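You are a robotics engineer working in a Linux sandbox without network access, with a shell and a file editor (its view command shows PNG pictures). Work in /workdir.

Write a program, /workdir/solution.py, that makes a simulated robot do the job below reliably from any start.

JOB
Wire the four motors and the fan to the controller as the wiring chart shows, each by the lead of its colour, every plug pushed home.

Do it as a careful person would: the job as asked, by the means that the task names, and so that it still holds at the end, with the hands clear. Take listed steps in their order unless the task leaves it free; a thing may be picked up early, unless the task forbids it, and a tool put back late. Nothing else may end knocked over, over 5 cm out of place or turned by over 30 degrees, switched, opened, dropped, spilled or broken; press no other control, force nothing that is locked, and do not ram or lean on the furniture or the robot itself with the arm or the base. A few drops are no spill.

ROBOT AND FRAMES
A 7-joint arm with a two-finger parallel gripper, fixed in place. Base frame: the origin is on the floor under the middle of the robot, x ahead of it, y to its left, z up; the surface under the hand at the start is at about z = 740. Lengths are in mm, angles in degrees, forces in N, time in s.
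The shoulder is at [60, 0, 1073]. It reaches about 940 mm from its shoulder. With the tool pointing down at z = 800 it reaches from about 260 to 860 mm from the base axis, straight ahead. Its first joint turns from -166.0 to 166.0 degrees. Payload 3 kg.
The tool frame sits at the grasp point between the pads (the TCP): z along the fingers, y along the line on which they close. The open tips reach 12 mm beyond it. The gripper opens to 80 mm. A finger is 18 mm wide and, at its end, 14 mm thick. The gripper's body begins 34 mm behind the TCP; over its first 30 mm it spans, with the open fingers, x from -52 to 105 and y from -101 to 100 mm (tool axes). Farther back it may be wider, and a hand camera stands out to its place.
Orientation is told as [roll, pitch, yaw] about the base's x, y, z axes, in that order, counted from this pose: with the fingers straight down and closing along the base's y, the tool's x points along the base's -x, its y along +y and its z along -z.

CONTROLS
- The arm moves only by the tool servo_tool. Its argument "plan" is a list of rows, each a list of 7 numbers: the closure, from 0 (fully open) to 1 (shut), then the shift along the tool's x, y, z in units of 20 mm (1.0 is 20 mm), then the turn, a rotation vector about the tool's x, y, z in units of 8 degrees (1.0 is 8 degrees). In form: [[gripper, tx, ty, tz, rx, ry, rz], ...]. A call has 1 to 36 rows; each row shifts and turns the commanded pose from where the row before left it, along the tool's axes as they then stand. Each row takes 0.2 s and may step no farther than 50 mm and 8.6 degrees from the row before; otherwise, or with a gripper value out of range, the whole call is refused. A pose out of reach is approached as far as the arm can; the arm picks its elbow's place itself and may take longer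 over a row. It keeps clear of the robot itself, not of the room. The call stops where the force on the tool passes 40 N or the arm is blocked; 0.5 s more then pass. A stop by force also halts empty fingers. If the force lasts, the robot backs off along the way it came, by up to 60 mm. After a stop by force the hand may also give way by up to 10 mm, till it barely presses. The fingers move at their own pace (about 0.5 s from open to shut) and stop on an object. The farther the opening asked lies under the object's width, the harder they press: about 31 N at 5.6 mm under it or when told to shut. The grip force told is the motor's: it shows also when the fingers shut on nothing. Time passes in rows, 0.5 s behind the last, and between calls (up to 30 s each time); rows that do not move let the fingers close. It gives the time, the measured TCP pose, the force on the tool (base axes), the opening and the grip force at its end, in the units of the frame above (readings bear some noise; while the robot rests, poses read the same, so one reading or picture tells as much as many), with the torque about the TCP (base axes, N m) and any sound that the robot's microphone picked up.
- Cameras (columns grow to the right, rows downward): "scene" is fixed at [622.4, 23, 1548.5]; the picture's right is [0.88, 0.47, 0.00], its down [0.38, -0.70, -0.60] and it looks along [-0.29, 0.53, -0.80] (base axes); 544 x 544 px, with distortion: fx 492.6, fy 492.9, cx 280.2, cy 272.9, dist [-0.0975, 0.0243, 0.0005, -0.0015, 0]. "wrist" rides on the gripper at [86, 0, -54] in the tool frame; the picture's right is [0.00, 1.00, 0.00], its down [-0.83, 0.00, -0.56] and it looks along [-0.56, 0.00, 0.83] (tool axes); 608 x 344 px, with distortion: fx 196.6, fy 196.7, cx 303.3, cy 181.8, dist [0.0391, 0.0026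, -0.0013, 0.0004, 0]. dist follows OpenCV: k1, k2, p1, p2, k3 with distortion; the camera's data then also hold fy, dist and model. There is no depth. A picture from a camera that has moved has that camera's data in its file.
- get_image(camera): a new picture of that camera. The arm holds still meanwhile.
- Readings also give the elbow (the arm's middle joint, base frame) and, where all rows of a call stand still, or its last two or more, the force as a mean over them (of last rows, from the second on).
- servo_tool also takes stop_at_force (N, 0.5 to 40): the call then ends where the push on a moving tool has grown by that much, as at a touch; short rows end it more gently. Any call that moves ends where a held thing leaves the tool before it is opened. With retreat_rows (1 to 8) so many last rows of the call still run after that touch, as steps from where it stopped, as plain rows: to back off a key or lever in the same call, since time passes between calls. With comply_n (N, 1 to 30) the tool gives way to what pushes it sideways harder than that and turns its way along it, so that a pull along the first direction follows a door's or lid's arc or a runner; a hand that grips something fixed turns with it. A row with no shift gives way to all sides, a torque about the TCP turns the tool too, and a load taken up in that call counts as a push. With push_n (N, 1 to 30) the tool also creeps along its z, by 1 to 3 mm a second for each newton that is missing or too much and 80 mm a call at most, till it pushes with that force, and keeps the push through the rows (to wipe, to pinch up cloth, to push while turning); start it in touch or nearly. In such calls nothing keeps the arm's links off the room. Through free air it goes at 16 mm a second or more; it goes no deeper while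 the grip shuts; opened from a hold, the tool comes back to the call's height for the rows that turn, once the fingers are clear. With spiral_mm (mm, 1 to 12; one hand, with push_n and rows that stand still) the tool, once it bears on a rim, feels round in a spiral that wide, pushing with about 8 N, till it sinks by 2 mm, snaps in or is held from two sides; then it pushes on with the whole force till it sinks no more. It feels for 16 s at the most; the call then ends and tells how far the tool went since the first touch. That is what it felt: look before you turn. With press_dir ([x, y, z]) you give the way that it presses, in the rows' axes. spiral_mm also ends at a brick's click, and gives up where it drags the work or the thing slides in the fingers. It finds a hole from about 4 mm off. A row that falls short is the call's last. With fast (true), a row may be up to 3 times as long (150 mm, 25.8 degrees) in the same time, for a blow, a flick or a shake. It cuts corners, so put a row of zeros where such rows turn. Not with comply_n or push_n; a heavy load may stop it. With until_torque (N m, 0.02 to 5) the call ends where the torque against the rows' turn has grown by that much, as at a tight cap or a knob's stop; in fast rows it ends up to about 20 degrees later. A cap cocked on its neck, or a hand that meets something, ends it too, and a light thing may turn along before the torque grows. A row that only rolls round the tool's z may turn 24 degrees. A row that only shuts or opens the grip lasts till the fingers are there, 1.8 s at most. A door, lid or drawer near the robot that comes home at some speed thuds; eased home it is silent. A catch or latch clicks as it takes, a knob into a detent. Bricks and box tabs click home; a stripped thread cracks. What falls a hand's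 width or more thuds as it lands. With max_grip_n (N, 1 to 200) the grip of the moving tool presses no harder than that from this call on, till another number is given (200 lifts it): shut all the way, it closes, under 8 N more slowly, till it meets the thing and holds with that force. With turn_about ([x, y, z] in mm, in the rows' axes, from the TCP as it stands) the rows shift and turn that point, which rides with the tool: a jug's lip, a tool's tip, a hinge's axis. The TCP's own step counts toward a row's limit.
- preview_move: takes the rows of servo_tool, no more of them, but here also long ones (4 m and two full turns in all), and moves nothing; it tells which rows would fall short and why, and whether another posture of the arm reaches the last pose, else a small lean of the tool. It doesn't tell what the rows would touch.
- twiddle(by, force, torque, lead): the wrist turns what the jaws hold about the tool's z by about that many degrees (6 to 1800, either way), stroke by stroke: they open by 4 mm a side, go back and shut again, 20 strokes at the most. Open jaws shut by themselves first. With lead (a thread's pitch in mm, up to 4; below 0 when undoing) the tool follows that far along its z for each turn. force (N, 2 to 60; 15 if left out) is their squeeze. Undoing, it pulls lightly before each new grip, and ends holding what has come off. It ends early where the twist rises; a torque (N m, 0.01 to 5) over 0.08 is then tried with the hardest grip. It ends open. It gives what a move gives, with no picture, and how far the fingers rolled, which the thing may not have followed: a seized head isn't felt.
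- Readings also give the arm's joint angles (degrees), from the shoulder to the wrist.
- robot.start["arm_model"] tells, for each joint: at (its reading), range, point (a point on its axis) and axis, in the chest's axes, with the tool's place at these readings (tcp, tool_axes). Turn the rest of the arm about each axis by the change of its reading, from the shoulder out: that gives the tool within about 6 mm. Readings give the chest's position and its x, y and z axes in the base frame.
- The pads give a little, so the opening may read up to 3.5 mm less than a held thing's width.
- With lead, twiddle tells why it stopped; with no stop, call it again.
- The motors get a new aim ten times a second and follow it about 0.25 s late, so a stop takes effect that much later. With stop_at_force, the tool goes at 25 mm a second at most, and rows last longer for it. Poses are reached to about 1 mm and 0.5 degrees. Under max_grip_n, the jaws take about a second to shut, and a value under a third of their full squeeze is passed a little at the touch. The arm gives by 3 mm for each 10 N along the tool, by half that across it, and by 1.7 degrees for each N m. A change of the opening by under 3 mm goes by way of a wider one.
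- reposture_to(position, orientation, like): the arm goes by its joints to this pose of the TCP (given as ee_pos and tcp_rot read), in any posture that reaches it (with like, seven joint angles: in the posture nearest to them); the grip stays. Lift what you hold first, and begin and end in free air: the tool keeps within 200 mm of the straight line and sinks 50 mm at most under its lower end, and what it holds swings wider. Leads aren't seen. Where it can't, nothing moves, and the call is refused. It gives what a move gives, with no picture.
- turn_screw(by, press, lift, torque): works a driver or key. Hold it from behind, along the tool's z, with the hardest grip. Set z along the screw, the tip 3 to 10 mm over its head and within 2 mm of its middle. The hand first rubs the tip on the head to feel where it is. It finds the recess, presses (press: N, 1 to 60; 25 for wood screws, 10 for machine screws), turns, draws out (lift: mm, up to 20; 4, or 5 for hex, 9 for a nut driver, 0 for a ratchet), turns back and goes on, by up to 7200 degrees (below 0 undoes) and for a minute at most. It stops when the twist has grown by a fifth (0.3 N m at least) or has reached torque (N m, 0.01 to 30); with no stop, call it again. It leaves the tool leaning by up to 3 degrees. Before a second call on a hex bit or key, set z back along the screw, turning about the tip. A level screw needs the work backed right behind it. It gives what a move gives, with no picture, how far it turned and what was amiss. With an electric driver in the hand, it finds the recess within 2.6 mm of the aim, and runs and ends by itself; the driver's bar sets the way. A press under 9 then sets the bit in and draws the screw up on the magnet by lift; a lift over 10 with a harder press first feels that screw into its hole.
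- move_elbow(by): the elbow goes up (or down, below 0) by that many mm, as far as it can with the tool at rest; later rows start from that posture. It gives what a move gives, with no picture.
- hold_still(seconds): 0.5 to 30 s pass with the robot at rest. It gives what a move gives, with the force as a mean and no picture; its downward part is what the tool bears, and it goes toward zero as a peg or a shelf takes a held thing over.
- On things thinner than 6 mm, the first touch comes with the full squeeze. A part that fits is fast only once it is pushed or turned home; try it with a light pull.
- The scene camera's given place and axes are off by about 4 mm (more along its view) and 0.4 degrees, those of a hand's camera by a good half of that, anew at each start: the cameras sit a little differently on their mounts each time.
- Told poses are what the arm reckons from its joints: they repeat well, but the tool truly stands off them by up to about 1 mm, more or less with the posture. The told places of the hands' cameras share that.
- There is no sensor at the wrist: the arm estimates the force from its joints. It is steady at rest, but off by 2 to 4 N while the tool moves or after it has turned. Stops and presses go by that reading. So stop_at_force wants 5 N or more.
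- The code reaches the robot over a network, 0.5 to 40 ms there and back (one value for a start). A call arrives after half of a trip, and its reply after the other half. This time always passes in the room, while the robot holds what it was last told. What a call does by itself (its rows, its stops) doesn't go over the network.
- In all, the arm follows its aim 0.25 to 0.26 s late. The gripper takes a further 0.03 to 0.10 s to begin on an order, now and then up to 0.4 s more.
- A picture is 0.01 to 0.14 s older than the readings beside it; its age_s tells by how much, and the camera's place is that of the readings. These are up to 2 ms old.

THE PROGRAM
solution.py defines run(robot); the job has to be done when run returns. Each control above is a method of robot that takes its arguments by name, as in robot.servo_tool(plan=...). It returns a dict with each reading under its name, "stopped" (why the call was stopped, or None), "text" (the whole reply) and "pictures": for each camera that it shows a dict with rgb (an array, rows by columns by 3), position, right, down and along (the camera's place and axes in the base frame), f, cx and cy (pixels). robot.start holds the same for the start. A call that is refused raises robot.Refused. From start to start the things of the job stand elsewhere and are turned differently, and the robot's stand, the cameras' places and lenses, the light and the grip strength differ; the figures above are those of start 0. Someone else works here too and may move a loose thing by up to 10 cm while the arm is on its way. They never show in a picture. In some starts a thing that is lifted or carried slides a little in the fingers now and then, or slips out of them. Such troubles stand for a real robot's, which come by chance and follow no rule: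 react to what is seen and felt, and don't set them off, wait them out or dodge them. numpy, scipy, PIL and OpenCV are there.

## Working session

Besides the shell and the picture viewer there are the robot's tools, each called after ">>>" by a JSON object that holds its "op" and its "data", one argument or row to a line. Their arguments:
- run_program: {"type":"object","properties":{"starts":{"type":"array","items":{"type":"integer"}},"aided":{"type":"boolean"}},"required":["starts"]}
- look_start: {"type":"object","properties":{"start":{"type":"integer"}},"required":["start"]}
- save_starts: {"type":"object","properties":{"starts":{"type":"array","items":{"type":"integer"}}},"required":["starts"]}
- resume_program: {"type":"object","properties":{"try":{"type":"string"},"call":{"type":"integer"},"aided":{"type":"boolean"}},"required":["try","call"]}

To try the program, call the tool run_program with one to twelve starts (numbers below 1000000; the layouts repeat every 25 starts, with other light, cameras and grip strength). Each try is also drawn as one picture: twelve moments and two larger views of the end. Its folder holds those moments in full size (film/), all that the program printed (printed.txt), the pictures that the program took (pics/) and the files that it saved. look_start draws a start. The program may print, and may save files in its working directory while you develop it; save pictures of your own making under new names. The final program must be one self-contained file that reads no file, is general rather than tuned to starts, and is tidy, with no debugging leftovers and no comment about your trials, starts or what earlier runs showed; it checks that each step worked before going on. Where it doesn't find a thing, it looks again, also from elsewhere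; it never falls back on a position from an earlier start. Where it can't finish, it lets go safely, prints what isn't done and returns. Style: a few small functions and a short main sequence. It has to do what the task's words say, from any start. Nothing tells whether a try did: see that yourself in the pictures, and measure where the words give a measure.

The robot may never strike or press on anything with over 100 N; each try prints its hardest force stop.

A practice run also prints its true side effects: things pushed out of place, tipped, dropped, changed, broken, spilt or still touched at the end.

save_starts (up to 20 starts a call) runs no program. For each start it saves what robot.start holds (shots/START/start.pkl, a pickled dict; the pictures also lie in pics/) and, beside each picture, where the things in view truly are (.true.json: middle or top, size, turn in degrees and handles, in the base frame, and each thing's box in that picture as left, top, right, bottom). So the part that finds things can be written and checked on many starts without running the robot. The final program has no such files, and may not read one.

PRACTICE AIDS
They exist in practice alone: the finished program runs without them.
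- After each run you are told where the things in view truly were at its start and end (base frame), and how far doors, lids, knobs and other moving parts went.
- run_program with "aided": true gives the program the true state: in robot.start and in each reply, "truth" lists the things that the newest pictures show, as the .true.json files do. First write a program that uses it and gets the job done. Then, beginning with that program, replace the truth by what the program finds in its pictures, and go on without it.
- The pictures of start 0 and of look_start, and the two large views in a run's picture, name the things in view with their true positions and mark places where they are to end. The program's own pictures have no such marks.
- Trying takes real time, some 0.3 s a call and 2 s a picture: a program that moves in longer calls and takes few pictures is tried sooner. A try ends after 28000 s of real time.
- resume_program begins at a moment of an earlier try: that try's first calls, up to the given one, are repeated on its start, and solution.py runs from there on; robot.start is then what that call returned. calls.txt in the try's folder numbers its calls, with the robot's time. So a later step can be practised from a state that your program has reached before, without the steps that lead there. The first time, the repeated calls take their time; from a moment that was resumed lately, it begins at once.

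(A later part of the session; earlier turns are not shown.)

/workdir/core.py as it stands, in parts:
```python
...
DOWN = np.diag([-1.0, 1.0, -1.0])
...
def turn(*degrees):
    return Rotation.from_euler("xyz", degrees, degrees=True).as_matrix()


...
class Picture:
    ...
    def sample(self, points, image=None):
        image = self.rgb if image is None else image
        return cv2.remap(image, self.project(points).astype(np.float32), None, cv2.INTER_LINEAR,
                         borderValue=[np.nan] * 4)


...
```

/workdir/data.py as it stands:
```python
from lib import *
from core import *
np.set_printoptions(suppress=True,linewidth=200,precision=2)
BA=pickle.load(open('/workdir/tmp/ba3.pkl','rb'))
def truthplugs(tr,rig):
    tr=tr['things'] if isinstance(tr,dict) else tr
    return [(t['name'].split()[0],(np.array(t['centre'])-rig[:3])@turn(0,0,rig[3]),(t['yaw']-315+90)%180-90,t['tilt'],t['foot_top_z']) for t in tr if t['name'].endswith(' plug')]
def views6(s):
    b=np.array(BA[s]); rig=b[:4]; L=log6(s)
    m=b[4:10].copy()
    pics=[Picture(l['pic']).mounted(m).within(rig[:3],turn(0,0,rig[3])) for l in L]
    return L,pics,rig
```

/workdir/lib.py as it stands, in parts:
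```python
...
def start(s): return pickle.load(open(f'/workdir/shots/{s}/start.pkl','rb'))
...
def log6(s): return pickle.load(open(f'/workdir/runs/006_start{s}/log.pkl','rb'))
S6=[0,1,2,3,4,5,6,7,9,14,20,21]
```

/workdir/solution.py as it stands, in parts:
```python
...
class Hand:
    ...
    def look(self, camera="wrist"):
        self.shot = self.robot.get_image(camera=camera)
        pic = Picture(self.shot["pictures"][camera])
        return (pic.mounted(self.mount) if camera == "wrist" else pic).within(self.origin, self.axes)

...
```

```bash
cd /workdir && python3 -c "
from data import *
for s in (3,11):
  L=pickle.load(open(f'runs/007_start{s}/log.pkl','rb'))
  print(list(L[0]['reading'].keys()))
  for l in L[2:50:6]:
    r=l['reading']; R=turn(*r['tcp_rot'])@DOWN; f=-(turn(0,0,315).T@R)[:,0]; hd=np.degrees(np.arctan2(-f[0],f[1])); az=np.degrees(np.arctan2(r['ee_pos'][1],r['ee_pos'][0])); j=[v for k,v in r.items() if 'joint' in k][0]
    print(round(hd),round(az),j,round(j[6]-az+hd))
print([ (j['range']) for j in start(0)['arm_model']['joints']] if 'joints' in start(0)['arm_model'] else start(0)['arm_model'].keys())
"
cat > see.py <<'EOF'
from core import *
from scipy import ndimage
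import warnings
TINTS = {"red": (1.6, 0.68, 0.68), "yellow": (1.95, 1.64, 0.54), "blue": (0.64, 0.84, 1.3), "green": (0.51, 0.95, 0.58)}
KINDS = [*TINTS, "white", "black"]
BENCH = np.array([-520.0, -360.0]), np.array([520.0, -8.0])

def lattice(low, high, z, cell=1.0):
    u, v = np.meshgrid(np.arange(low[0], high[0], cell), np.arange(low[1], high[1], cell))
    return np.dstack([u, v, 0 * u + z])

class View:
    def __init__(self, pic):
        self.pic, self.rgb = pic, cv2.GaussianBlur(pic.rgb, (0, 0), 0.5)
        self.rgb[int(pic.centre[1] + 0.26 * pic.focal[1]):] = np.nan
        bench = pic.sample(lattice(*BENCH, 0, 5), self.rgb)
        self.table = np.nanmedian(bench[10:, 40:-40], (0, 1))
        light = (bench / self.table).mean(-1)
        nearest = ndimage.distance_transform_edt(np.isnan(light), return_distances=False, return_indices=True)
        self.light = ndimage.median_filter(light[tuple(nearest)], 15)

    def kinds(self, points):
        light = cv2.remap(self.light, np.float32((points[..., :2] - BENCH[0]) / 5), None, cv2.INTER_LINEAR, borderMode=cv2.BORDER_REPLICATE)
        rgb = self.pic.sample(points, self.rgb) / self.table / light[..., None]
        grey = rgb.mean(-1)
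        chroma = rgb - grey[..., None]
        strength = np.linalg.norm(chroma, axis=-1) + 1e-6
        layers = []
        for colour in TINTS.values():
            tint = np.float32(colour - np.mean(colour))
            share = chroma @ tint / (tint @ tint)
            layers.append(ramp(share, 0.25, 0.6) * ramp(share * np.linalg.norm(tint) / strength, 0.8, 0.9))
        neutral = ramp(strength, 0.3, 0.15)
        return np.stack(layers + [ramp(grey, 1.12, 1.42) * neutral, ramp(grey, 0.75, 0.45) * neutral], -1)

def ramp(value, zero, one):
    return np.clip((value - zero) / (one - zero), 0, 1)

def seen(views, points, merge=np.nanmean):
    with warnings.catch_warnings():
        warnings.simplefilter("ignore")
        return np.nan_to_num(merge([view.kinds(points) for view in views], 0)).astype(np.float32)

def stencil(colour, heading, half):
    across, along, _ = np.moveaxis(lattice((-32, -32), (33, 33), 0) @ turn(0, 0, heading), -1, 0)
    def patch(back, front, inner, outer):
        area = ramp(along, back - 1.5, back + 1.5) * ramp(along, front + 1.5, front - 1.5) * ramp(abs(across), outer + 1.5, outer - 1.5) * ramp(abs(across), inner - 1.5, inner + 1.5)
        return area / area.sum()
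    body, nose, relief = patch(-13, 11, -9, half), patch(13, 20, -9, half - 3), patch(-20, -14, -9, 2.5)
    own = body + 0.15 * patch(-31, -23, -9, 2) - 0.4 * patch(-13, 11, half + 1, half + 7) - 0.3 * patch(-24, -15, 4, half + 3) - 0.3 * patch(22, 28, -9, half) - 0.2 * relief
    own -= 0.2 * nose * (colour != "white")
    return np.float32(np.dstack([own, 0.3 * nose, 0.3 * relief])) / 1.75

def find_plugs(views, colour, low, high, heights):
    low = np.array(low, float)
    trials = [(z, heading, half) for z in heights for heading in range(-180, 180, 10) for half in (8, 5.5)]
    layers = {z: seen(views, lattice(low - 32, np.add(high, 32), z))[..., [KINDS.index(colour), -2, -1]].copy() for z in heights}
    best, which = -1, 0
    for i, (z, heading, half) in enumerate(trials):
        score = cv2.matchTemplate(layers[z], stencil(colour, heading, half), cv2.TM_CCORR) - 0.002 * (z - heights[0]) - 0.03 * (8 - half)
        best, which = np.maximum(best, score), np.where(score > best, i, which)
    peaks = np.argwhere((best == ndimage.maximum_filter(best, 21)) & (best > 0.3))
    return sorted([(best[r, c], np.r_[low + [c, r], trials[which[r, c]][0]], *trials[which[r, c]][1:]) for r, c in peaks], key=lambda p: -p[0])
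EOF
cat > t1.py <<'EOF'
from data import *
from see import *
import time
for s in S6:
    L,pics,rig=views6(s); V=[View(pics[0])]; T=truthplugs(L[0]['truth'],rig); t=time.time(); line=[]
    for c in KINDS[:5]:
        P=find_plugs(V,c,(-400,-320),(380,-12),[6]); tp=[x for x in T if x[0]==c]; o=[]
        for sc,p,h,half in P[:3]:
            k=min(tp,key=lambda x:np.linalg.norm(x[1][:2]-p[:2])); d=np.linalg.norm(k[1][:2]-p[:2])
            o.append(f'{sc:.2f}/{d:.0f}/{h-k[2]:.0f}'+'e'*(half<8) if d<12 else f'[{sc:.2f}]')
        line.append(c[0]+' '+' '.join(o))
    print(s,' | '.join(line),round(time.time()-t,1))
EOF
python3 t1.py
```

```text
['stopped', 'text', 'clock', 'ee_pos', 'tcp_rot', 'contact_force', 'torque', 'opening', 'grip_force', 'joint angles', 'elbow', "joints allow a turn about the tool's z of", 'chest position', 'chest axes']
1 78 [97.8, 35.6, -12.9, 119.2, -0.9, 16.9, 43.1] -35
0 51 [62.0, 14.2, -7.3, 114.7, 5.4, 70.8, 6.9] -44
28 53 [53.0, 33.4, 5.4, 132.8, 6.2, 2.3, -22.3] -47
-34 50 [72.1, 25.8, -18.4, 120.2, 21.5, 44.7, 27.3] -57
0 51 [67.3, 27.9, -10.9, 121.6, 7.2, 19.3, 6.4] -45
4 68 [86.3, 33.5, -11.6, 124.1, 2.8, 12.4, 25.6] -38
0 40 [56.2, 34.4, -9.2, 123.4, 22.8, 11.5, -17.9] -58
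0 51 [76.9, 16.0, -22.9, 113.6, 8.9, 72.4, 4.3] -47
['stopped', 'text', 'clock', 'ee_pos', 'tcp_rot', 'contact_force', 'torque', 'opening', 'grip_force', 'joint angles', 'elbow', "joints allow a turn about the tool's z of", 'chest position', 'chest axes']
-16 81 [86.0, 53.0, 0.8, 82.2, -17.0, 39.5, 70.3] -27
0 60 [50.1, 26.7, 14.8, 96.6, 0.1, 76.2, 19.5] -40
-10 60 [63.1, 43.7, 0.7, 108.0, -19.5, 19.0, 47.1] -23
-35 57 [51.9, 33.4, 9.4, 106.2, 3.0, 47.5, 48.2] -45
-11 71 [65.3, 38.9, 11.1, 96.7, -0.8, 52.6, 41.1] -41
-31 43 [56.4, 40.1, -9.0, 117.1, -5.6, 13.3, 41.2] -33
-30 39 [50.3, 33.0, -7.3, 123.7, -8.7, 13.3, 37.7] -31
0 60 [47.9, 27.0, 17.5, 96.5, -1.4, 76.4, 20.7] -39
dict_keys(['at', 'range', 'point', 'axis', 'slides', 'tcp', 'tool_axes'])
0 r 0.86/0/2 0.85/1/2 [0.33] | y 0.79/1/2 0.78/2/2 [0.33] | b 0.90/1/-2 0.88/1/-2 [0.36] | g 0.85/0/0 0.82/1/0 [0.40] | w 0.87/1/3 0.86/1/3 [0.34] 19.4
1 r 0.87/3/2 0.87/4/2 [0.35] | y 0.82/4/2 0.81/3/2 [0.34] | b 0.90/2/-2 0.90/2/-2 [0.36] | g 0.91/1/-2 0.89/1/-2 [0.36] | w 0.87/2/-2 0.83/3/-2 [0.40] 17.3
2 r 0.87/1/2 0.84/0/0 [0.33] | y 0.77/2/0 0.76/1/0 [0.33] | b 0.71/3/-95e 0.70/1/28e [0.44] | g 0.86/3/-7 0.84/3/-7 [0.37] | w 0.88/2/-2 0.85/2/-4 [0.36] 15.8
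3 r 0.87/1/-1 0.85/2/-1 [0.35] | y 0.81/3/9 0.80/3/9 [0.34] | b 0.91/0/2 0.91/1/3 [0.37] | g 0.85/2/2 0.82/2/2 [0.41] | w 0.89/2/-3 0.89/3/-1 [0.39] 15.3
4 r 0.85/1/-3 0.69/2/-1 [0.36] | y 0.79/1/-1 0.74/3/7 [0.33] | b 0.92/1/0 0.92/1/0 [0.35] | g 0.90/1/-2 0.88/2/-2 [0.38] | w 0.86/3/-6 0.85/1/4 [0.37] 17.9
5 r 0.84/1/-3 0.84/2/7 [0.33] | y 0.80/2/4 0.79/2/4 [0.33] | b 0.90/1/2 0.87/1/2 [0.41] | g 0.87/2/-1 0.85/2/-1 [0.37] | w 0.90/1/-1 0.88/1/-1 [0.35] 18.6
6 r 0.79/0/-2 0.79/1/-2 [0.33] | y 0.81/2/7 0.81/2/7 [0.33] | b 0.91/2/-3 0.87/1/-3 [0.36] | g 0.83/3/0 0.79/3/-7 [0.41] | w 0.87/3/-1 0.86/2/-5 [0.40] 19.2
7 r 0.86/1/0 0.85/2/0 [0.35] | y 0.78/2/8 0.75/2/7 [0.33] | b 0.91/1/-1 0.91/0/-1 [0.35] | g 0.87/1/1 0.85/0/0 [0.38] | w 0.87/1/2 0.86/0/2 [0.36] 19.9
9 r 0.82/3/7 0.76/3/7 [0.33] | y 0.83/0/0 0.83/1/0 [0.33] | b 0.89/2/5 0.86/2/5 [0.36] | g 0.85/1/2 0.82/1/2 [0.38] | w 0.87/3/0 0.86/3/0 [0.39] 18.1
14 r 0.85/3/3 0.84/3/-1 [0.35] | y 0.79/3/4 0.74/3/4 [0.34] | b 0.93/3/-2 0.92/2/0 [0.41] | g 0.86/3/-4 0.83/3/-4 [0.39] | w 0.91/3/0 0.89/3/0 [0.39] 16.8
20 r 0.88/1/3 0.87/2/5 [0.34] | y 0.76/1/-2 0.74/3/7 [0.34] | b 0.91/1/3 0.90/0/3 [0.38] | g 0.90/1/-4 0.87/2/-4 [0.37] | w 0.89/2/0 0.86/2/4 [0.37] 17.3
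21 r 0.84/2/-2 0.81/1/-2 [0.33] | y 0.75/2/9 0.75/3/9 [0.33] | b 0.89/1/2 0.87/1/5 [0.36] | g 0.88/3/-6 0.85/2/-6 [0.38] | w 0.81/2/6 0.80/1/-3 [0.33] 19.2
```

```bash
cd /workdir && df -h . | tail -1 && cat > main.py <<'EOF'
"""Wires the motor test rig: finds the rig and the plugs in pictures and pushes each plug home.

Places are in the rig's frame: u along its front, v into it, z up from the bench, with the
origin under the controller's middle port. A heading of 0 faces the rig.
"""
import itertools
import warnings
from collections import Counter, namedtuple
from functools import lru_cache

import cv2
import numpy as np
from scipy import ndimage
from scipy.optimize import least_squares
from scipy.spatial.transform import Rotation

# The wiring chart: the u of the two sockets that each lead joins.
WIRING = {"blue": (-149, -40), "yellow": (-217, -80), "red": (-285, 0), "white": (40, 210), "green": (80, 142)}
HOUSINGS = (-285, -217, -149, 142, 210)
TABLE, SOCKET_Z, HOME_V, SAFE_Z = 740.0, 36.0, -11.0, 105.0
BENCH = np.array([[-520.0, -360.0], [520.0, -8.0]])
TINTS = {"red": (1.6, 0.68, 0.68), "yellow": (1.95, 1.64, 0.54), "blue": (0.64, 0.84, 1.3), "green": (0.51, 0.95, 0.58)}
KINDS = [*TINTS, "white", "black"]
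PAD_CORNER = np.array([9.0, 49.5, 9.0])
X, Y, Z = np.eye(3)
DOWN = np.diag([-1.0, 1.0, -1.0])

Plug = namedtuple("Plug", "score colour place heading")
Grasp = namedtuple("Grasp", "cost place heading lean opening")


# Geometry

def turn(*degrees):
    return Rotation.from_euler("xyz", degrees, degrees=True).as_matrix()


def upright(heading=0.0, lean=0.0):
    """Tool axes with the fingers down, leaning towards the heading, and the camera behind."""
    return turn(0, -lean, 90 + heading) @ DOWN


def ahead(heading):
    return np.array([-np.sin(np.radians(heading)), np.cos(np.radians(heading)), 0.0])


def lattice(low, high, z, cell=1.0):
    u, v = np.meshgrid(np.arange(low[0], high[0], cell), np.arange(low[1], high[1], cell))
    return np.dstack([u, v, 0 * u + z])


def ramp(value, zero, one):
    return np.clip((value - zero) / (one - zero), 0, 1)


# Pictures

class Picture:
    def __init__(self, data):
        self.rgb = data["rgb"].astype(np.float32)
        self.place = np.array(data["position"], float)
        self.axes = np.array([data["right"], data["down"], data["along"]], float).T
        self.focal = np.array([data["f"], data.get("fy", data["f"])])
        self.centre = np.array([data["cx"], data["cy"]])
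        self.dist = np.array(data.get("dist", np.zeros(5)), float)

    def moved(self, place, axes):
        other = object.__new__(Picture)
        other.__dict__ = dict(self.__dict__, place=place, axes=axes)
        return other

    def mounted(self, offset):
        return self.moved(self.place + self.axes @ offset[:3], self.axes @ turn(*offset[3:]))

    def within(self, origin, axes):
        return self.moved((self.place - origin) @ axes, axes.T @ self.axes)

    def project(self, points):
        c = (points - self.place) @ self.axes
        depth = np.maximum(c[..., 2], np.hypot(c[..., 0], c[..., 1]) / 2 + 1e-6)
        x, y = c[..., 0] / depth, c[..., 1] / depth
        k1, k2, p1, p2, k3 = self.dist
        r = x * x + y * y
        k = 1 + r * (k1 + r * (k2 + r * k3))
        bent = [x * k + 2 * p1 * x * y + p2 * (r + 2 * x * x), y * k + p1 * (r + 2 * y * y) + 2 * p2 * x * y]
        return np.stack(bent, -1) * self.focal + self.centre

    def sample(self, points, image=None):
        image = self.rgb if image is None else image
        return cv2.remap(image, np.float32(self.project(points)), None, cv2.INTER_LINEAR, borderValue=[np.nan] * 4)


class View:
    """A wrist picture without the fingers, its colours told relative to the bench nearby."""

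    def __init__(self, pic):
        self.pic, self.rgb = pic, cv2.GaussianBlur(pic.rgb, (0, 0), 0.5)
        self.rgb[int(pic.centre[1] + 0.23 * pic.focal[1]):] = np.nan
        bench = pic.sample(lattice(*BENCH, 0, 5), self.rgb)
        self.bench = np.nanmedian(bench[10:, 40:-40], (0, 1))
        light = (bench / self.bench).mean(-1)
        nearest = ndimage.distance_transform_edt(np.isnan(light), return_distances=False, return_indices=True)
        self.light = ndimage.median_filter(light[tuple(nearest)], 15)

    def kinds(self, points):
        """How much each point looks like each of KINDS, from 0 to 1; NaN where it is out of sight."""
        light = cv2.remap(self.light, np.float32((points[..., :2] - BENCH[0]) / 5), None, cv2.INTER_LINEAR,
                          borderMode=cv2.BORDER_REPLICATE)
        rgb = self.pic.sample(points, self.rgb) / self.bench / light[..., None]
        grey = rgb.mean(-1)
        chroma = rgb - grey[..., None]
        strength = np.linalg.norm(chroma, axis=-1) + 1e-6
        layers = []
        for colour in TINTS.values():
            tint = np.float32(colour - np.mean(colour))
            share = chroma @ tint / (tint @ tint)
            layers.append(ramp(share, 0.25, 0.6) * ramp(share * np.linalg.norm(tint) / strength, 0.8, 0.9))
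        neutral = ramp(strength, 0.3, 0.15)
        return np.stack(layers + [ramp(grey, 1.12, 1.42) * neutral, ramp(grey, 0.75, 0.45) * neutral], -1)


def seen(views, points, merge=np.nanmean):
    with warnings.catch_warnings():
        warnings.simplefilter("ignore")
        return np.float32(np.nan_to_num(merge([view.kinds(points) for view in views], 0)))


# The arm

class Hand:
    def __init__(self, robot):
        self.robot, self.reading = robot, robot.start
        self.origin, self.axes, self.mount = np.zeros(3), np.eye(3), np.zeros(6)
        self.width = robot.start["opening"]
        self.aim = self.pose()

    def pose(self):
        return (self.reading["ee_pos"] - self.origin) @ self.axes, self.axes.T @ turn(*self.reading["tcp_rot"]) @ DOWN

    def work_at(self, rig):
        place, axes = self.origin + self.axes @ self.aim[0], self.axes @ self.aim[1]
        self.origin, self.axes = rig[:3], turn(0, 0, rig[3])
        self.aim = (place - self.origin) @ self.axes, self.axes.T @ axes

    def run(self, rows, **options):
        closure = float(np.clip(1 - self.width / 80, 0, 1))
        self.reading = self.robot.servo_tool(plan=[[closure, *map(float, row)] for row in rows], **options)
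        place, axes = self.pose()
        if self.reading["stopped"] or "push_n" in options or np.linalg.norm(place - self.aim[0]) > 4:
            self.aim = place, axes
        return not self.reading["stopped"]

    def move(self, *poses, step=35, **options):
        """Goes through the poses in straight lines; tells whether nothing stopped it."""
        rows, aims, (last, last_axes) = [], [], self.aim
        for place, axes in poses:
            shift, spin = place - last, Rotation.from_matrix(last_axes.T @ axes).as_rotvec(degrees=True)
            count = int(max(np.linalg.norm(shift) / step, np.linalg.norm(spin) / 8)) + 1
            for _ in range(count):
                rows.append(np.r_[shift @ last_axes / 20, spin / 8] / count)
                last = last + shift / count
                last_axes = last_axes @ Rotation.from_rotvec(spin / count, degrees=True).as_matrix()
                aims.append((last, last_axes))
        for first in range(0, len(rows), 36):
            self.aim = aims[first:first + 36][-1]
            if not self.run(rows[first:first + 36], **options):
                return False
        return True

    def shift(self, by, **options):
        return self.move((self.aim[0] + by, self.aim[1]), **options)

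    def travel(self, place, axes):
        """Rises clear of the rig, then goes to the pose."""
        here, here_axes = self.aim
        rise = [(np.r_[here[:2], SAFE_Z], here_axes)] * int(here[2] < SAFE_Z - 5)
        return self.move(*rise, (np.array(place, float), axes), step=45)

    def grip(self, width):
        self.width = width
        self.run([np.zeros(6)])
        return self.reading["opening"]

    def picture(self, camera="wrist"):
        return Picture(self.robot.get_image(camera=camera)["pictures"][camera])

    def look(self):
        return self.picture().mounted(self.mount).within(self.origin, self.axes)

    def view_from(self, place, lean):
        self.travel(place, upright(0, lean))
        return View(self.look())


# Finding the rig

def search_rig(pic):
    """Rough place and turn of the rig: white housings beside a dark controller, on a wooden board."""
    cells = np.arange(-1300, 1300, 3.0)
    layers = np.dstack([np.log(pic.sample(lattice((-1300, -1300), (1300, 1300), TABLE + z, 3)) + 15) @ np.float32(mix)
                        for z, mix in ((63, [1 / 3] * 3), (7, [1, 0, -1]))])
    layers = np.where(np.isfinite(layers), layers, np.nanmedian(layers, (0, 1)))
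    grid = lattice((-900, 300), (900, 1050), 0, 4)[..., :2]

    def band(image, u, v, width, depth):
        return np.roll(cv2.blur(image, (width // 4 + 1, depth // 4 + 1)), (-round(v / 4), -round(u / 4)), (0, 1))

    best = (-1.0,)
    for yaw in np.arange(0, 360, 1.5):
        spots = grid @ turn(0, 0, yaw)[:2, :2].T
        top, wood = cv2.split(cv2.remap(layers, np.float32((spots - cells[0]) / 3), None, cv2.INTER_LINEAR))
        dark = band(top, 0, 44, 192, 32)
        white = [band(top, u, 8, 48, 8) for u in HOUSINGS]
        gaps = [band(top, u, 8, 0, 8) for u in (-251, -183, 176)]
        board = [band(wood, u, -6, 176, 4) - band(wood, u, -26, 176, 12) for u in (-220, -40, 140)]
        cues = [(np.min(white[:3], 0) - dark) / 0.7, (np.mean(white[3:], 0) - dark) / 0.7,
                (np.mean(white, 0) - np.mean(gaps, 0)) / 0.8, np.min(board, 0) / 0.25]
        score = np.prod(np.clip(cues, 0, 1), 0)[:, 90:-90]
        row, column = np.unravel_index(score.argmax(), score.shape)
        best = max(best, (score[row, column], *spots[row, column + 90], TABLE, yaw))
    return best[0], np.array(best[1:])


def spot(pic, centre, right, up, size, is_dark, reach):
    """Pixel and match of a flat dark pattern that lies within reach of the centre."""
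    cell = 0.25
    a, b = np.meshgrid(*[np.arange(-s - reach, s + reach + cell / 2, cell) for s in size])
    patch = np.nan_to_num(pic.sample(centre + a[..., None] * right + b[..., None] * up).mean(-1), nan=128)
    n = round(reach / cell)
    pattern = cv2.GaussianBlur(np.float32(~is_dark(a, b)), (0, 0), 2.5)[n:-n, n:-n]
    score = np.nan_to_num(cv2.matchTemplate(patch, pattern, cv2.TM_CCOEFF_NORMED))
    row, column = np.unravel_index(score.argmax(), score.shape)
    return pic.project(centre + cell * ((column - n) * right + (row - n) * up)), score[row, column]


def fit_rig(pics, in_tool, guess):
    """The rig's pose and the wrist camera's offset, from the sockets and the corners of the open pads."""
    state = prior = np.r_[guess, np.zeros(6)]
    spread = np.array([10, 10, 2, 2, 4, 4, 4, 0.25, 0.25, 0.25])

    def socket(state, u):
        return state[:3] + turn(0, 0, state[3]) @ [u, 0, SOCKET_Z]

    def misfit(state):
        errors = [(pic.mounted(state[4:]).project(socket(state, u)) - pixel) / 1.2 for pic, u, pixel in sockets]
        errors += [(in_tool.mounted(state[4:]).project(corner) - pixel) / 0.25 for corner, pixel in pads]
        return np.concatenate(errors + [(state - prior) / spread])

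    for reach in (18, 6, 3):
        along, inward, _ = turn(0, 0, state[3]).T
        sockets, pads = [], []
        for pic, u in itertools.product(pics, HOUSINGS):
            sight = socket(state, u) - pic.place
            if np.linalg.norm(sight) < min(260, sight @ inward / 0.45):
                pixel, score = spot(pic.mounted(state[4:]), socket(state, u), along, Z, (11, 6),
                                    lambda a, b: (abs(a) < 6.7) & (abs(b) < 3), reach)
                sockets += [(pic, u, pixel)] * int(score > 0.85)
        for side in (-1, 1):
            corner = PAD_CORNER * [1, side, 1] - 3 * Z
            pixel, score = spot(in_tool.mounted(state[4:]), corner, side * Y, Z, (4, 6),
                                lambda a, b: (a < 0) & (b < 3), min(reach, 12))
            pads += [(corner, pixel)] * int(score > 0.8)
        state = least_squares(misfit, state, loss="soft_l1").x
    if len({u for _, u, _ in sockets}) >= 4 and len(pads) == 2 and np.median(abs(misfit(state))) < 1:
        return state


def locate_rig(hand):
    """Sets the hand's frame to the rig's; tells whether that worked."""
    hand.width = 80
    score, guess = search_rig(Picture(hand.robot.start["pictures"]["scene"]))
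    for _ in range(3):
        hand.work_at(guess)
        hand.travel((0, -120, 250), upright())
        pics = []
        for u, v, z, heading, lean in ((190, -60, 100, 0, 5), (110, -90, 110, -25, 10),
                                       (-160, -90, 110, 25, 10), (-230, -60, 100, 0, 5)):
            hand.move((np.array([u, v, z]), upright(heading, lean)))
            pics.append(hand.picture())
        in_tool = pics[-1].within(hand.reading["ee_pos"], hand.axes @ hand.pose()[1])
        in_tool.rgb = np.max([pic.rgb for pic in pics], 0)
        state = fit_rig(pics, in_tool, guess)
        if state is not None:
            hand.work_at(state[:4])
            hand.mount = state[4:]
            return True
    return False


# Finding the plugs

@lru_cache(None)
def stencil(is_white, heading, half, cell):
    """Weights on the plug's own colour, on white and on black: body, metal nose, black sleeve and cable."""
    across, along, _ = np.moveaxis(lattice((-32, -32), (33, 33), 0, cell) @ turn(0, 0, heading), -1, 0)

    def patch(back, front, inner, outer):
        area = ramp(np.minimum(along - back, front - along), -1.5, 1.5)
        area = area * ramp(np.minimum(abs(across) - inner, outer - abs(across)), -1.5, 1.5)
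        return area / area.sum()

    nose, sleeve = patch(13, 20, -9, half - 3), patch(-20, -14, -9, 2.5)
    own = patch(-13, 11, -9, half) + 0.15 * patch(-31, -23, -9, 2) - 0.2 * sleeve - 0.2 * nose * (not is_white)
    own -= 0.4 * patch(-13, 11, half + 1, half + 7) + 0.3 * patch(-24, -15, 4, half + 3) + 0.3 * patch(22, 28, -9, half)
    return np.float32(np.dstack([own, 0.3 * nose, 0.3 * sleeve])) / 1.75


def find_plugs(views, colour, low, high, heights, cell):
    """Plugs of this colour, flat or on edge, with their middle between low and high; the surest first."""
    layers = {z: seen(views, lattice(np.add(low, -32), np.add(high, 32), z, cell))[..., [KINDS.index(colour), -2, -1]]
              for z in heights}
    trials = list(itertools.product(heights, range(-180, 180, 10), (8, 5.5)))
    scores = np.array([cv2.matchTemplate(layers[z].copy(), stencil(colour == "white", heading, half, cell), cv2.TM_CCORR)
                       - 0.002 * (z - heights[0]) - 0.03 * (8 - half) for z, heading, half in trials])
    best, plugs = scores.max(0), []
    for row, column in np.argwhere((best == ndimage.maximum_filter(best, int(20 / cell) + 1)) & (best > 0.5)):
        z, heading, _ = trials[scores[:, row, column].argmax()]
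        plugs.append(Plug(best[row, column], colour, np.array([low[0] + column * cell, low[1] + row * cell, z]), heading))
    return sorted(plugs, key=lambda plug: -plug.score)


def choose_job(view, home, tries):
    """The loose plug to take next and its socket, or None if no plug that is needed shows."""
    jobs = []
    for rank, (colour, both) in enumerate(WIRING.items()):
        sockets = [u for u in both if u not in home]
        plugs = find_plugs([view], colour, (-420, -330), (400, -10), [6, 16], 2)[:len(sockets)] if sockets else []
        for i, plug in enumerate(sorted(plugs, key=lambda plug: plug.place[0])):
            u = sockets[i] if len(plugs) == len(sockets) else min(sockets, key=lambda u: abs(u - plug.place[0]))
            outward = (u - plug.place[0]) * (1 if u == both[1] else -1)
            jobs.append((tries[u] // 2, len(sockets), rank, -outward, plug, u))
    return min(jobs, key=lambda job: job[:4])[4:] if jobs else None


def inspect(hand, plug):
    """Looks at the plug from three sides; gives those views and the plug as they show it, or None."""
    u, v, _ = plug.place
    views = [hand.view_from((u + du, min(v + dv, 10), SAFE_Z), -5) for du, dv in ((-75, -10), (0, 45), (75, -10))]
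    found = find_plugs(views, plug.colour, (u - 20, v - 20), (u + 20, v + 20), [5.5, 9, 13, 18, 24, 31], 1)
    return views, min(found, key=lambda other: np.linalg.norm(other.place - plug.place), default=None)


# Planning a grasp

def underside(opening):
    """Points on the underside of the hand, in tool axes."""
    def face(x, y, z):
        return lattice((x[0], y[0]), (x[1] + 0.1, y[1] + 0.1), z, 4.5).reshape(-1, 3)

    finger = [face((-9, 9), (opening / 2, opening / 2 + 13.5), 12) + [0, 0.33 * rise, -rise] for rise in (0, 12, 24)]
    rim = [face((x, x), (-101, 103), -34) for x in (-30, 30)] + [face((-30, 30), (y, y), -34) for y in (-101, 101)]
    return np.vstack(finger + [part * [1, -1, 1] for part in finger] + rim
                     + [face((-52, -52), (-20, 21), -42), face((95, 95), (-35, 37), -46)])


class Surroundings:
    """Maps of what is round a plug, carved from several views: solid heights and cables."""

    def __init__(self, views, plug, home):
        self.plug, self.low = plug, plug.place[:2] - 150
        levels = np.array([2, 7, 10, 14, 20, 27, 34])
        filled = np.array([seen(views, lattice(self.low, self.low + 300, z), np.nanmin)[..., :5] for z in levels])
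        u, v, _ = np.moveaxis(lattice(self.low, self.low + 300, 0), -1, 0)
        filled[:, v > -6] = 0
        own, every = filled[..., KINDS.index(plug.colour)], filled.sum(-1).clip(0, 1)
        self.cable = own[:2].max(0)
        self.lying, self.hanging = (ndimage.gaussian_filter(part.max(0), 1.5) for part in (every[:1], every[2:]))
        self.foreign = np.maximum((every - own).max(0), own[levels > plug.place[2] + 13].max(0, initial=0))
        disc = cv2.getStructuringElement(cv2.MORPH_ELLIPSE, (10, 10))
        solid = [ndimage.binary_dilation(ndimage.binary_opening(layer > 0.5, disc)) * z
                 for layer, z in zip(every[1:], levels[1:])]
        along = (u > -326) & (u < 252)
        rig = [(along & (v > front)) * top for front, top in ((-8, 13), (-4, 71), (25, 86))]
        self.rig = np.max(rig + [((abs(u - socket) < 11) & (v > -34)) * 44 for socket in home], 0)
        self.height = np.maximum(self.rig, np.max(solid, 0))

    def at(self, layer, points):
        column, row = np.clip(np.round(points[..., :2] - self.low), 0, 299).astype(int).T
        return layer[row, column]

    def fits(self, height, points):
        return np.all(self.at(height, points) <= np.maximum(points[:, 2], 0))

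    def tail(self):
        """Places and headings along the plug's own cable, from its sleeve backwards."""
        heading = self.plug.heading
        place = self.plug.place - 20 * ahead(heading)
        for _ in range(9):
            fit, heading = max((self.at(self.cable, place - np.outer(range(2, 20), ahead(heading + bend))).mean()
                                - 0.003 * abs(bend), heading + bend) for bend in range(-24, 25, 4))
            if fit < 0.4:
                return
            place = place - 10 * ahead(heading)
            yield place, heading

    def grasps(self, middle, heading, z, openings, headings):
        """Grasps about a point that the hand has room for, costed by the cables in the fingers' way."""
        for opening, lean, skew in itertools.product(openings, (6, 14, 22), range(-40, 41, 10)):
            facing = (heading + skew - headings[0]) % 360 + headings[0]
            axes, flat = upright(facing, lean), turn(0, 0, facing)
            pad = lattice((opening / 2, -9), (opening / 2 + 15, 10), 0, 2).reshape(-1, 3) @ flat.T
            gap = lattice((-opening / 2, -8), (opening / 2, 9), 0, 2).reshape(-1, 3) @ flat.T
            shape = underside(opening) @ axes.T
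            for aside in (0, -3, 3) if facing <= headings[1] else ():
                centre = middle + aside * flat[:, 0]
                place = np.r_[(centre - 9 * axes[:, 2])[:2], z - shape[:, 2].min()]
                if self.fits(self.height, place + shape):
                    pads = centre + np.vstack([pad, -pad])
                    cost = 8 * self.at(self.hanging, pads).mean() + 3 * self.at(self.lying, pads).mean()
                    cost += 12 * self.at(self.foreign, centre + gap).mean()
                    cost += (skew / 50) ** 2 + lean / 60 + abs(aside) / 25 + abs(opening - 30) / 80
                    yield Grasp(cost, place, facing, lean, opening)

    def body_grasp(self, headings):
        plug = self.plug
        return min((grasp._replace(cost=grasp.cost + abs(back - 2) / 20) for back in (2, -2, 6)
                    for grasp in self.grasps(plug.place - back * ahead(plug.heading), plug.heading,
                                             max(1.2, plug.place[2] - 7), (24, 30, 37), headings)),
                   key=lambda grasp: grasp.cost, default=None)

    def tail_grasp(self, headings):
        return min((grasp._replace(cost=grasp.cost + i / 8) for i, (place, heading) in enumerate(self.tail())
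                    for grasp in self.grasps(place, heading, -0.5, (14, 22), headings)),
                   key=lambda grasp: grasp.cost, default=None)

    def clear_spot(self, grasp, anchors):
        """A pose nearby for the hand that takes the plug to where the bench is freest."""
        crowd = ndimage.gaussian_filter(np.maximum(self.hanging, self.lying / 2), 14)
        heading = grasp.heading - np.clip(grasp.heading, -30, 30)
        axes, options = upright(heading, grasp.lean), []
        for distance, way in itertools.product((40, 60, 80), range(0, 360, 20)):
            place = grasp.place + distance * ahead(way)
            plug = place + turn(0, 0, heading - grasp.heading) @ (self.plug.place - grasp.place)
            cost = 10 * self.at(crowd, plug) + distance / 200 + max(0, abs(plug[1] + 140) - 60) / 30
            cost += sum(max(0, np.hypot(plug[0] - u, plug[1]) - 270) for u in anchors) / 10
            cost += 9 * (not self.fits(self.rig, place + underside(30) @ axes.T)) + max(0, abs(plug[0] + 20) - 310) / 20
            options.append((cost, place))
        return min(options, key=lambda option: option[0])[1], axes


def headings_at(hand, place):
    """The span of headings that the last joint allows there."""
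    x, y, _ = hand.origin + hand.axes @ place
    middle = np.degrees(np.arctan2(y, x) - np.arctan2(hand.axes[1, 1], hand.axes[0, 1])) + 45
    return max(middle - 140, -170), min(middle + 140, 170)


# Handling

def take(hand, grasp):
    """Comes down on the grasp and shuts; gives the opening, or None if the fingers didn't get there."""
    axes = upright(grasp.heading, grasp.lean)
    hand.width = grasp.opening
    if not (hand.travel(np.r_[grasp.place[:2], SAFE_Z], axes) and hand.move((grasp.place + 28 * Z, axes), step=25)):
        return None
    if not hand.move((grasp.place, axes), step=5, stop_at_force=9):
        hand.shift(0.5 * Z)
    return hand.grip(0) if hand.pose()[0][2] < grasp.place[2] + 5.5 else None


def set_down(hand, place, axes):
    hand.move((place + 14 * Z, axes), step=15)
    hand.move((place + 2 * Z, axes), step=4, stop_at_force=8)
    hand.grip(24)


def topple(hand, side):
    """Pushes a plug that stands on edge between the fingers over onto its flat."""
    hand.grip(40)
    hand.shift(8 * Z)
    hand.shift(30 * side * hand.aim[1][:, 1], step=5, stop_at_force=10)


def insert(hand, u, lean, held):
    """Pushes the held plug, its middle at held in tool axes, into the socket; tells whether it went home."""
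    axes = upright(0, lean)
    goal = np.array([u, HOME_V, SOCKET_Z]) - axes @ held
    if not hand.move((np.r_[hand.aim[0][:2], goal[2] + 18], hand.aim[1]), (goal + [0, -55, 18], axes), step=20):
        return False
    hand.look()
    if not hand.move((goal + [0, -25, 3], axes), (goal - 14 * Y, axes), step=15):
        return False
    hand.run([np.zeros(6)] * 3, push_n=20, spiral_mm=4, press_dir=[float(x) for x in Y @ axes])
    return "snap" in hand.reading["text"] and hand.pose()[0][1] > goal[1] - 5


def work_on(hand, view, plug, u, home, attempt):
    """One go at a plug: into its socket if it can be had squarely, else to a better place."""
    views, plug = inspect(hand, plug)
    if plug is None:
        return False
    around = Surroundings(views + [view], plug, home)
    headings, anchors = headings_at(hand, plug.place), home & set(WIRING[plug.colour])
    grasp = around.body_grasp(headings)
    if grasp is None or grasp.cost > 2.5:
        grasp = around.tail_grasp(headings)
        if grasp and take(hand, grasp) is not None:
            hand.shift(12 * Z)
            set_down(hand, *around.clear_spot(grasp, anchors))
        return False
    opening = take(hand, grasp)
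    if opening is None:
        return False
    if 8.5 < opening < 13:
        topple(hand, (-1) ** attempt)
        return False
    place, axes = hand.pose()
    held = (plug.place - place) @ axes * [1, 0, 1]
    if 13 < opening < 17.5 and insert(hand, u, grasp.lean, held):
        hand.grip(23)
        return True
    hand.shift([0, -30, 15] if hand.aim[0][2] > 30 else 12 * Z)
    set_down(hand, *around.clear_spot(grasp, anchors))
    return False


def run(robot):
    hand = Hand(robot)
    if not locate_rig(hand):
        print("Not done: the rig was not found, so nothing is wired.")
        return
    home, tries = set(), Counter()
    for _ in range(24):
        if len(home) == 10:
            break
        view = hand.view_from((-30, -110, 220), -20)
        job = choose_job(view, home, tries)
        if job is None:
            break
        plug, u = job
        if work_on(hand, view, plug, u, home, tries[u]):
            home.add(u)
        tries[u] += 1
        if hand.width < 20:
            hand.grip(24)
    for u in (-200, -60, 120):
        hand.view_from((u, -30, SAFE_Z), -5)
    hand.view_from((-30, -110, 220), -20)
EOF
cat > dev.py <<'EOF'


# ---- development logging only ----
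import pickle as _pk
np.set_printoptions(suppress=True, linewidth=250, precision=1)
_LOG, _S = [], {"truth": None, "line": []}
def _plugs(h):
    tr = _S["truth"] or []; tr = tr["things"] if isinstance(tr, dict) else tr
    return [(t["name"].split()[0], (np.array(t["centre"]) - h.origin) @ h.axes, (t["yaw"] - 315 + 90) % 180 - 90, t["tilt"], t["foot_top_z"][1] - t["foot_top_z"][0]) for t in tr if t["name"].endswith(" plug")]
def _near(h, c, p):
    return min([t for t in _plugs(h) if t[0] == c], key=lambda t: np.linalg.norm(t[1] - p), default=None)
def _i(a): return ",".join("%.0f" % x for x in np.atleast_1d(a))
def _f(a): return ",".join("%.1f" % x for x in np.atleast_1d(a))
def _say(s): _S["line"].append(s)
def _picture(self, camera="wrist"):
    import sys
    shot = self.robot.get_image(camera=camera); _S["truth"] = shot.get("truth"); _S["n"] = _S.get("n", 0) + 1
    f = sys._getframe(1); tag = []
    while f and len(tag) < 4: tag.append(f.f_code.co_name); f = f.f_back
    _LOG.append(dict(kind="pic", tag=tag, camera=camera, truth=shot.get("truth"), reading={k: v for k, v in self.reading.items() if k not in ("pictures", "truth")}, origin=self.origin, axes=self.axes, mount=self.mount))
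    return Picture(shot["pictures"][camera])
Hand.picture = _picture
_run0 = Hand.run
def _hrun(self, rows, **o):
    r = _run0(self, rows, **o); st = self.reading["stopped"]; _S["calls"] = _S.get("calls", 0) + 1
    _LOG.append(dict(kind="run", opts=o, text=self.reading["text"], pose=self.pose(), width=self.width))
    if st and "push_n" not in o: _say("STOP(%s@%s)" % ("touch" if "as much as" in st else "40N" if "40 N" in st else st[15:75], _i(self.pose()[0])))
    if "push_n" in o: _say("push(%s %s)" % ("snap" if "snap" in self.reading["text"] else "nosnap:" + str(st)[17:45], _f(self.pose()[0])))
    return r
Hand.run = _hrun
def _wrap(name, after, owner=None):
    f = getattr(owner, name) if owner else globals().get(name)
    if f is None: return
    def g(*a, **k):
        r = f(*a, **k); after(r, *a); return r
    setattr(owner, name, g) if owner else globals().__setitem__(name, g)
def _a_inspect(r, h, p0):
    p = r[1]; _S["plug"] = p
    if p is None: return _say("lost %s" % _i(p0.place))
    t = _near(h, p.colour, p.place)
    _say("%s h%d s%.2f" % (_i(p.place), p.heading, p.score) + (" err %s/%d" % (_i(p.place - t[1]), (p.heading - t[2] + 90) % 180 - 90) + (" t%d/%d" % t[3:] if t[3:] != (90, 11) else "") if t else ""))
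_wrap("inspect", _a_inspect)
_g = lambda tag: lambda r, s, *a: _say(tag + ("-" if r is None else "%.1f(k%d l%d o%d)" % (r.cost, (r.heading - s.plug.heading + 180) % 360 - 180, r.lean, r.opening)))
_wrap("body_grasp", _g("B"), Surroundings); _wrap("tail_grasp", _g("T"), Surroundings)
_wrap("take", lambda r, h, g: _say("take %s dz%.1f" % (r, h.pose()[0][2] - g.place[2])))
_wrap("set_down", lambda r, h, p, a: _say("down " + _i(p)))
_wrap("topple", lambda r, *a: _say("topple"))
def _a_work(r, h, view, plug, u, *a):
    line = "c%d p%d %s>%d %s %s" % (_S["calls"] + _S["n"], _S["n"], plug.colour[0], u, " ".join(_S["line"]), "OK" if r else "--"); _S["line"] = []
    _S.setdefault("out", []).append(line); _S.setdefault("res", []).append(plug.colour[0].upper() if r else plug.colour[0])
_wrap("work_on", _a_work)
_main = run
def run(robot):
    import time; t = time.process_time()
    try: _main(robot)
    finally:
        _pk.dump(_LOG, open("log.pkl", "wb")); open("steps.txt", "w").write("\n".join(_S.get("out", []) + [" ".join(_S["line"])]) + "\n")
        print("".join(_S.get("res", [])), "cpu %.0f" % (time.process_time() - t))
EOF
cat main.py dev.py > solution.py; cat > t2.py <<'EOF'
from data import *
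import main as M, time
for s in (2,14,20):
    L=log6(s); b=np.array(BA[s]); rig=b[:4]
    V=[M.View(M.Picture(l['pic']).mounted(b[4:10]).within(rig[:3],turn(0,0,rig[3]))) for l in L[:3]]
    t=time.time(); plug,u=M.choose_job(V[0],set(),M.Counter()); print(plug,u,time.time()-t)
    x,y,_=plug.place; plug=M.find_plugs(V,plug.colour,(x-20,y-20),(x+20,y+20),[5.5,9,13,18,24,31],1)[0]; print(plug,time.time()-t)
    S=M.Surroundings(V,plug,set()); print(time.time()-t); g=S.body_grasp((-90,170)); print(g,time.time()-t); g=S.tail_grasp((-90,170)); print(g,time.time()-t); print(S.clear_spot(g,[])[0])
EOF
python3 t2.py
```

```text
/dev/vda        252G  1.8G   80G   3% /
Plug(score=np.float32(0.69194645), colour='blue', place=array([ -28, -126,    6]), heading=10) -149 8.523574352264404
Plug(score=np.float32(0.6662907), colour='blue', place=array([ -11, -129,   13]), heading=-10) 9.55404019355774
10.088649272918701
Grasp(cost=np.float32(3.5802562), place=array([ -14.17, -137.22,   18.88]), heading=30, lean=6, opening=37) 10.227329015731812
None 10.22835397720337Traceback (most recent call last):
  File "/workdir/t2.py", line 8, in <module>
    S=M.Surroundings(V,plug,set()); print(time.time()-t); g=S.body_grasp((-90,170)); print(g,time.time()-t); g=S.tail_grasp((-90,170)); print(g,time.time()-t); print(S.clear_spot(g,[])[0])
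                                                                                                                                                                      ~~~~~~~~~~~~^^^^^^
  File "/workdir/main.py", line 429, in clear_spot
    heading = grasp.heading - np.clip(grasp.heading, -30, 30)
              ^^^^^^^^^^^^^
AttributeError: 'NoneType' object has no attribute 'heading'
```

```bash
cd /workdir && python3 - <<'EOF'
s=open('main.py').read()
a=s.index('@lru_cache(None)'); b=s.index('def choose_job')
s=s[:a]+'''def stencil(is_white, heading, half, cell):
    """Weights on the plug's own colour, on white and on black: body, metal nose, black sleeve and cable."""
    across, along, _ = np.moveaxis(lattice((-32, -32), (33, 33), 0, cell) @ turn(0, 0, heading), -1, 0)

    def patch(back, front, inner, outer):
        area = ramp(np.minimum(along - back, front - along), -1.5, 1.5)
        area = area * ramp(np.minimum(abs(across) - inner, outer - abs(across)), -1.5, 1.5)
        return area / area.sum()

    nose, sleeve = patch(13, 20, -9, half - 3), patch(-20, -14, -9, 2.5)
    own = patch(-13, 11, -9, half) + 0.15 * patch(-31, -23, -9, 2) - 0.2 * sleeve - 0.2 * nose * (not is_white)
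    own -= 0.4 * patch(-13, 11, half + 1, half + 7) + 0.3 * patch(-24, -15, 4, half + 3) + 0.3 * patch(22, 28, -9, half)
    return np.ravel([own, 0.3 * nose, 0.3 * sleeve]) / (1.75 if half == 8 else 1.9)


@lru_cache(None)
def stencils(is_white, cell):
    return np.float32([stencil(is_white, heading, half, cell) for heading in TURNS for half in (8, 5.5)])


def find_plugs(views, colour, low, high, heights, cell):
    """Plugs of this colour, flat or on edge, with their middle between low and high; the surest first."""
    found, size = [], 64 // cell + 1
    for z in heights:
        layer = seen(views, lattice(np.add(low, -32), np.add(high, 32), z, cell))[..., [KINDS.index(colour), -2, -1]]
        windows = np.lib.stride_tricks.sliding_window_view(layer, (size, size), (0, 1))
        thick = ndimage.gaussian_filter(layer[..., 0], 4 / cell)[size // 2:-(size // 2), size // 2:-(size // 2)]
        for row, column in np.argwhere(thick > 0.55):
            scores = stencils(colour == "white", cell) @ windows[row, column].ravel() - 0.002 * (z - heights[0])
            place = np.array([low[0] + column * cell, low[1] + row * cell, z], float)
            found.append(Plug(scores.max(), colour, place, TURNS[scores.argmax() // 2]))
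    plugs = []
    for plug in sorted(found, key=lambda plug: -plug.score):
        if plug.score > 0.5 and all(np.linalg.norm((plug.place - other.place)[:2]) > 13 for other in plugs):
            plugs.append(plug)
    return plugs


'''+s[b:]
s=s.replace('PAD_CORNER =','TURNS = range(-180, 180, 10)\nLEVELS = np.arange(2, 36, 4)\nPAD_CORNER =',1)
s=s.replace('''        levels = np.array([2, 7, 10, 14, 20, 27, 34])
''','').replace('for z in levels]','for z in LEVELS]').replace('own[levels >','own[LEVELS >').replace('levels[1:]','LEVELS[1:]')
s=s.replace('self.cable = own[:2].max(0)','self.own = own')
a=s.index('    def tail(self)'); b=s.index('    def grasps(self')
s=s[:a]+'''    def tail(self):
        """Places and headings along the plug's own cable, from its sleeve backwards."""
        def fit(bend, rise):
            line = place + np.outer(range(2, 20), rise * Z - ahead(heading + bend))
            cells = (line - np.r_[self.low, LEVELS[0]]) / [1, 1, 4]
            return ndimage.map_coordinates(self.own, cells.T[::-1], order=1, mode="nearest").mean()

        heading = self.plug.heading
        place = self.plug.place - 20 * ahead(heading)
        for _ in range(9):
            bend, rise = max(itertools.product(range(-24, 25, 4), (-0.3, -0.1, 0, 0.2, 0.4)),
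                             key=lambda way: fit(*way) - 0.003 * abs(way[0]) - 0.1 * abs(way[1] + 0.1))
            if fit(bend, rise) < 0.35:
                return
            heading += bend
            place = np.maximum(place + 10 * (rise * Z - ahead(heading)), [-np.inf, -np.inf, 2])
            yield place, heading

'''+s[b:]
s=s.replace('self.grasps(place, heading, -0.5, (14, 22), headings)','self.grasps(place, heading, max(-0.5, place[2] - 8), (14, 22), headings)')
open('main.py','w').write(s)
EOF
sed -i 's/; print(S.clear_spot(g,\[\])\[0\])/; print([p.round() for p,_ in S.tail()])/' t2.py; python3 t2.py; cat main.py dev.py > solution.py
```

```text
Plug(score=np.float32(0.70639807), colour='blue', place=array([ -28., -126.,    6.]), heading=10) -149 0.5465996265411377
Plug(score=np.float32(0.6662905), colour='blue', place=array([ -11., -129.,   13.]), heading=-10) 0.9443845748901367
1.5322659015655518
Grasp(cost=np.float32(2.8680947), place=array([ -14.17, -137.22,   18.88]), heading=30, lean=6, opening=37) 1.631662130355835
Grasp(cost=np.float32(0.48084393), place=array([ -16.86, -160.23,   16.88]), heading=12, lean=6, opening=22) 1.9333643913269043
[array([ -14., -159.,   12.]), array([ -15., -169.,   14.]), array([ -14., -179.,   14.]), array([ -14., -189.,   16.]), array([ -13., -199.,   18.]), array([ -13., -209.,   20.]), array([ -14., -219.,   24.]), array([ -14., -229.,   28.]), array([ -15., -238.,   32.])]
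Plug(score=np.float32(0.9132031), colour='blue', place=array([ -46., -132.,    6.]), heading=40) -149 0.2508258819580078
Plug(score=np.float32(0.8908244), colour='blue', place=array([ -46., -132.,    9.]), heading=40) 0.45332932472229004
1.2148149013519287
Grasp(cost=np.float32(0.23314807), place=array([ -44.11, -134.25,   14.88]), heading=40, lean=6, opening=24) 1.366610050201416
Grasp(cost=np.float32(0.6038355), place=array([ -26.25, -155.8 ,   12.88]), heading=30, lean=6, opening=22) 1.661696195602417
[array([ -27., -155.,    8.]), array([ -20., -163.,    7.]), array([ -14., -171.,    6.]), array([  -9., -179.,    6.]), array([  -2., -186.,    5.]), array([   4., -194.,    4.]), array([  11., -202.,    4.]), array([  17., -210.,    4.]), array([  23., -218.,    6.])]
Plug(score=np.float32(0.879568), colour='blue', place=array([-86., -78.,   6.]), heading=0) -149 0.31818222999572754
Plug(score=np.float32(0.8692664), colour='blue', place=array([-86. , -78. ,   5.5]), heading=0) 0.46959471702575684
1.1702678203582764
Grasp(cost=np.float32(0.49707156), place=array([-86.  , -80.94,  14.08]), heading=0, lean=6, opening=30) 1.327826976776123
Grasp(cost=np.float32(0.2), place=array([ -86.  , -108.94,   12.38]), heading=0, lean=6, opening=22) 1.7615718841552734
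[array([ -86., -108.,    6.]), array([ -87., -118.,    6.]), array([ -88., -128.,    6.]), array([ -89., -138.,    2.]), array([ -91., -148.,    2.]), array([ -92., -158.,    2.]), array([ -93., -168.,    2.]), array([ -96., -177.,    2.]), array([ -98., -187.,    2.])]
```

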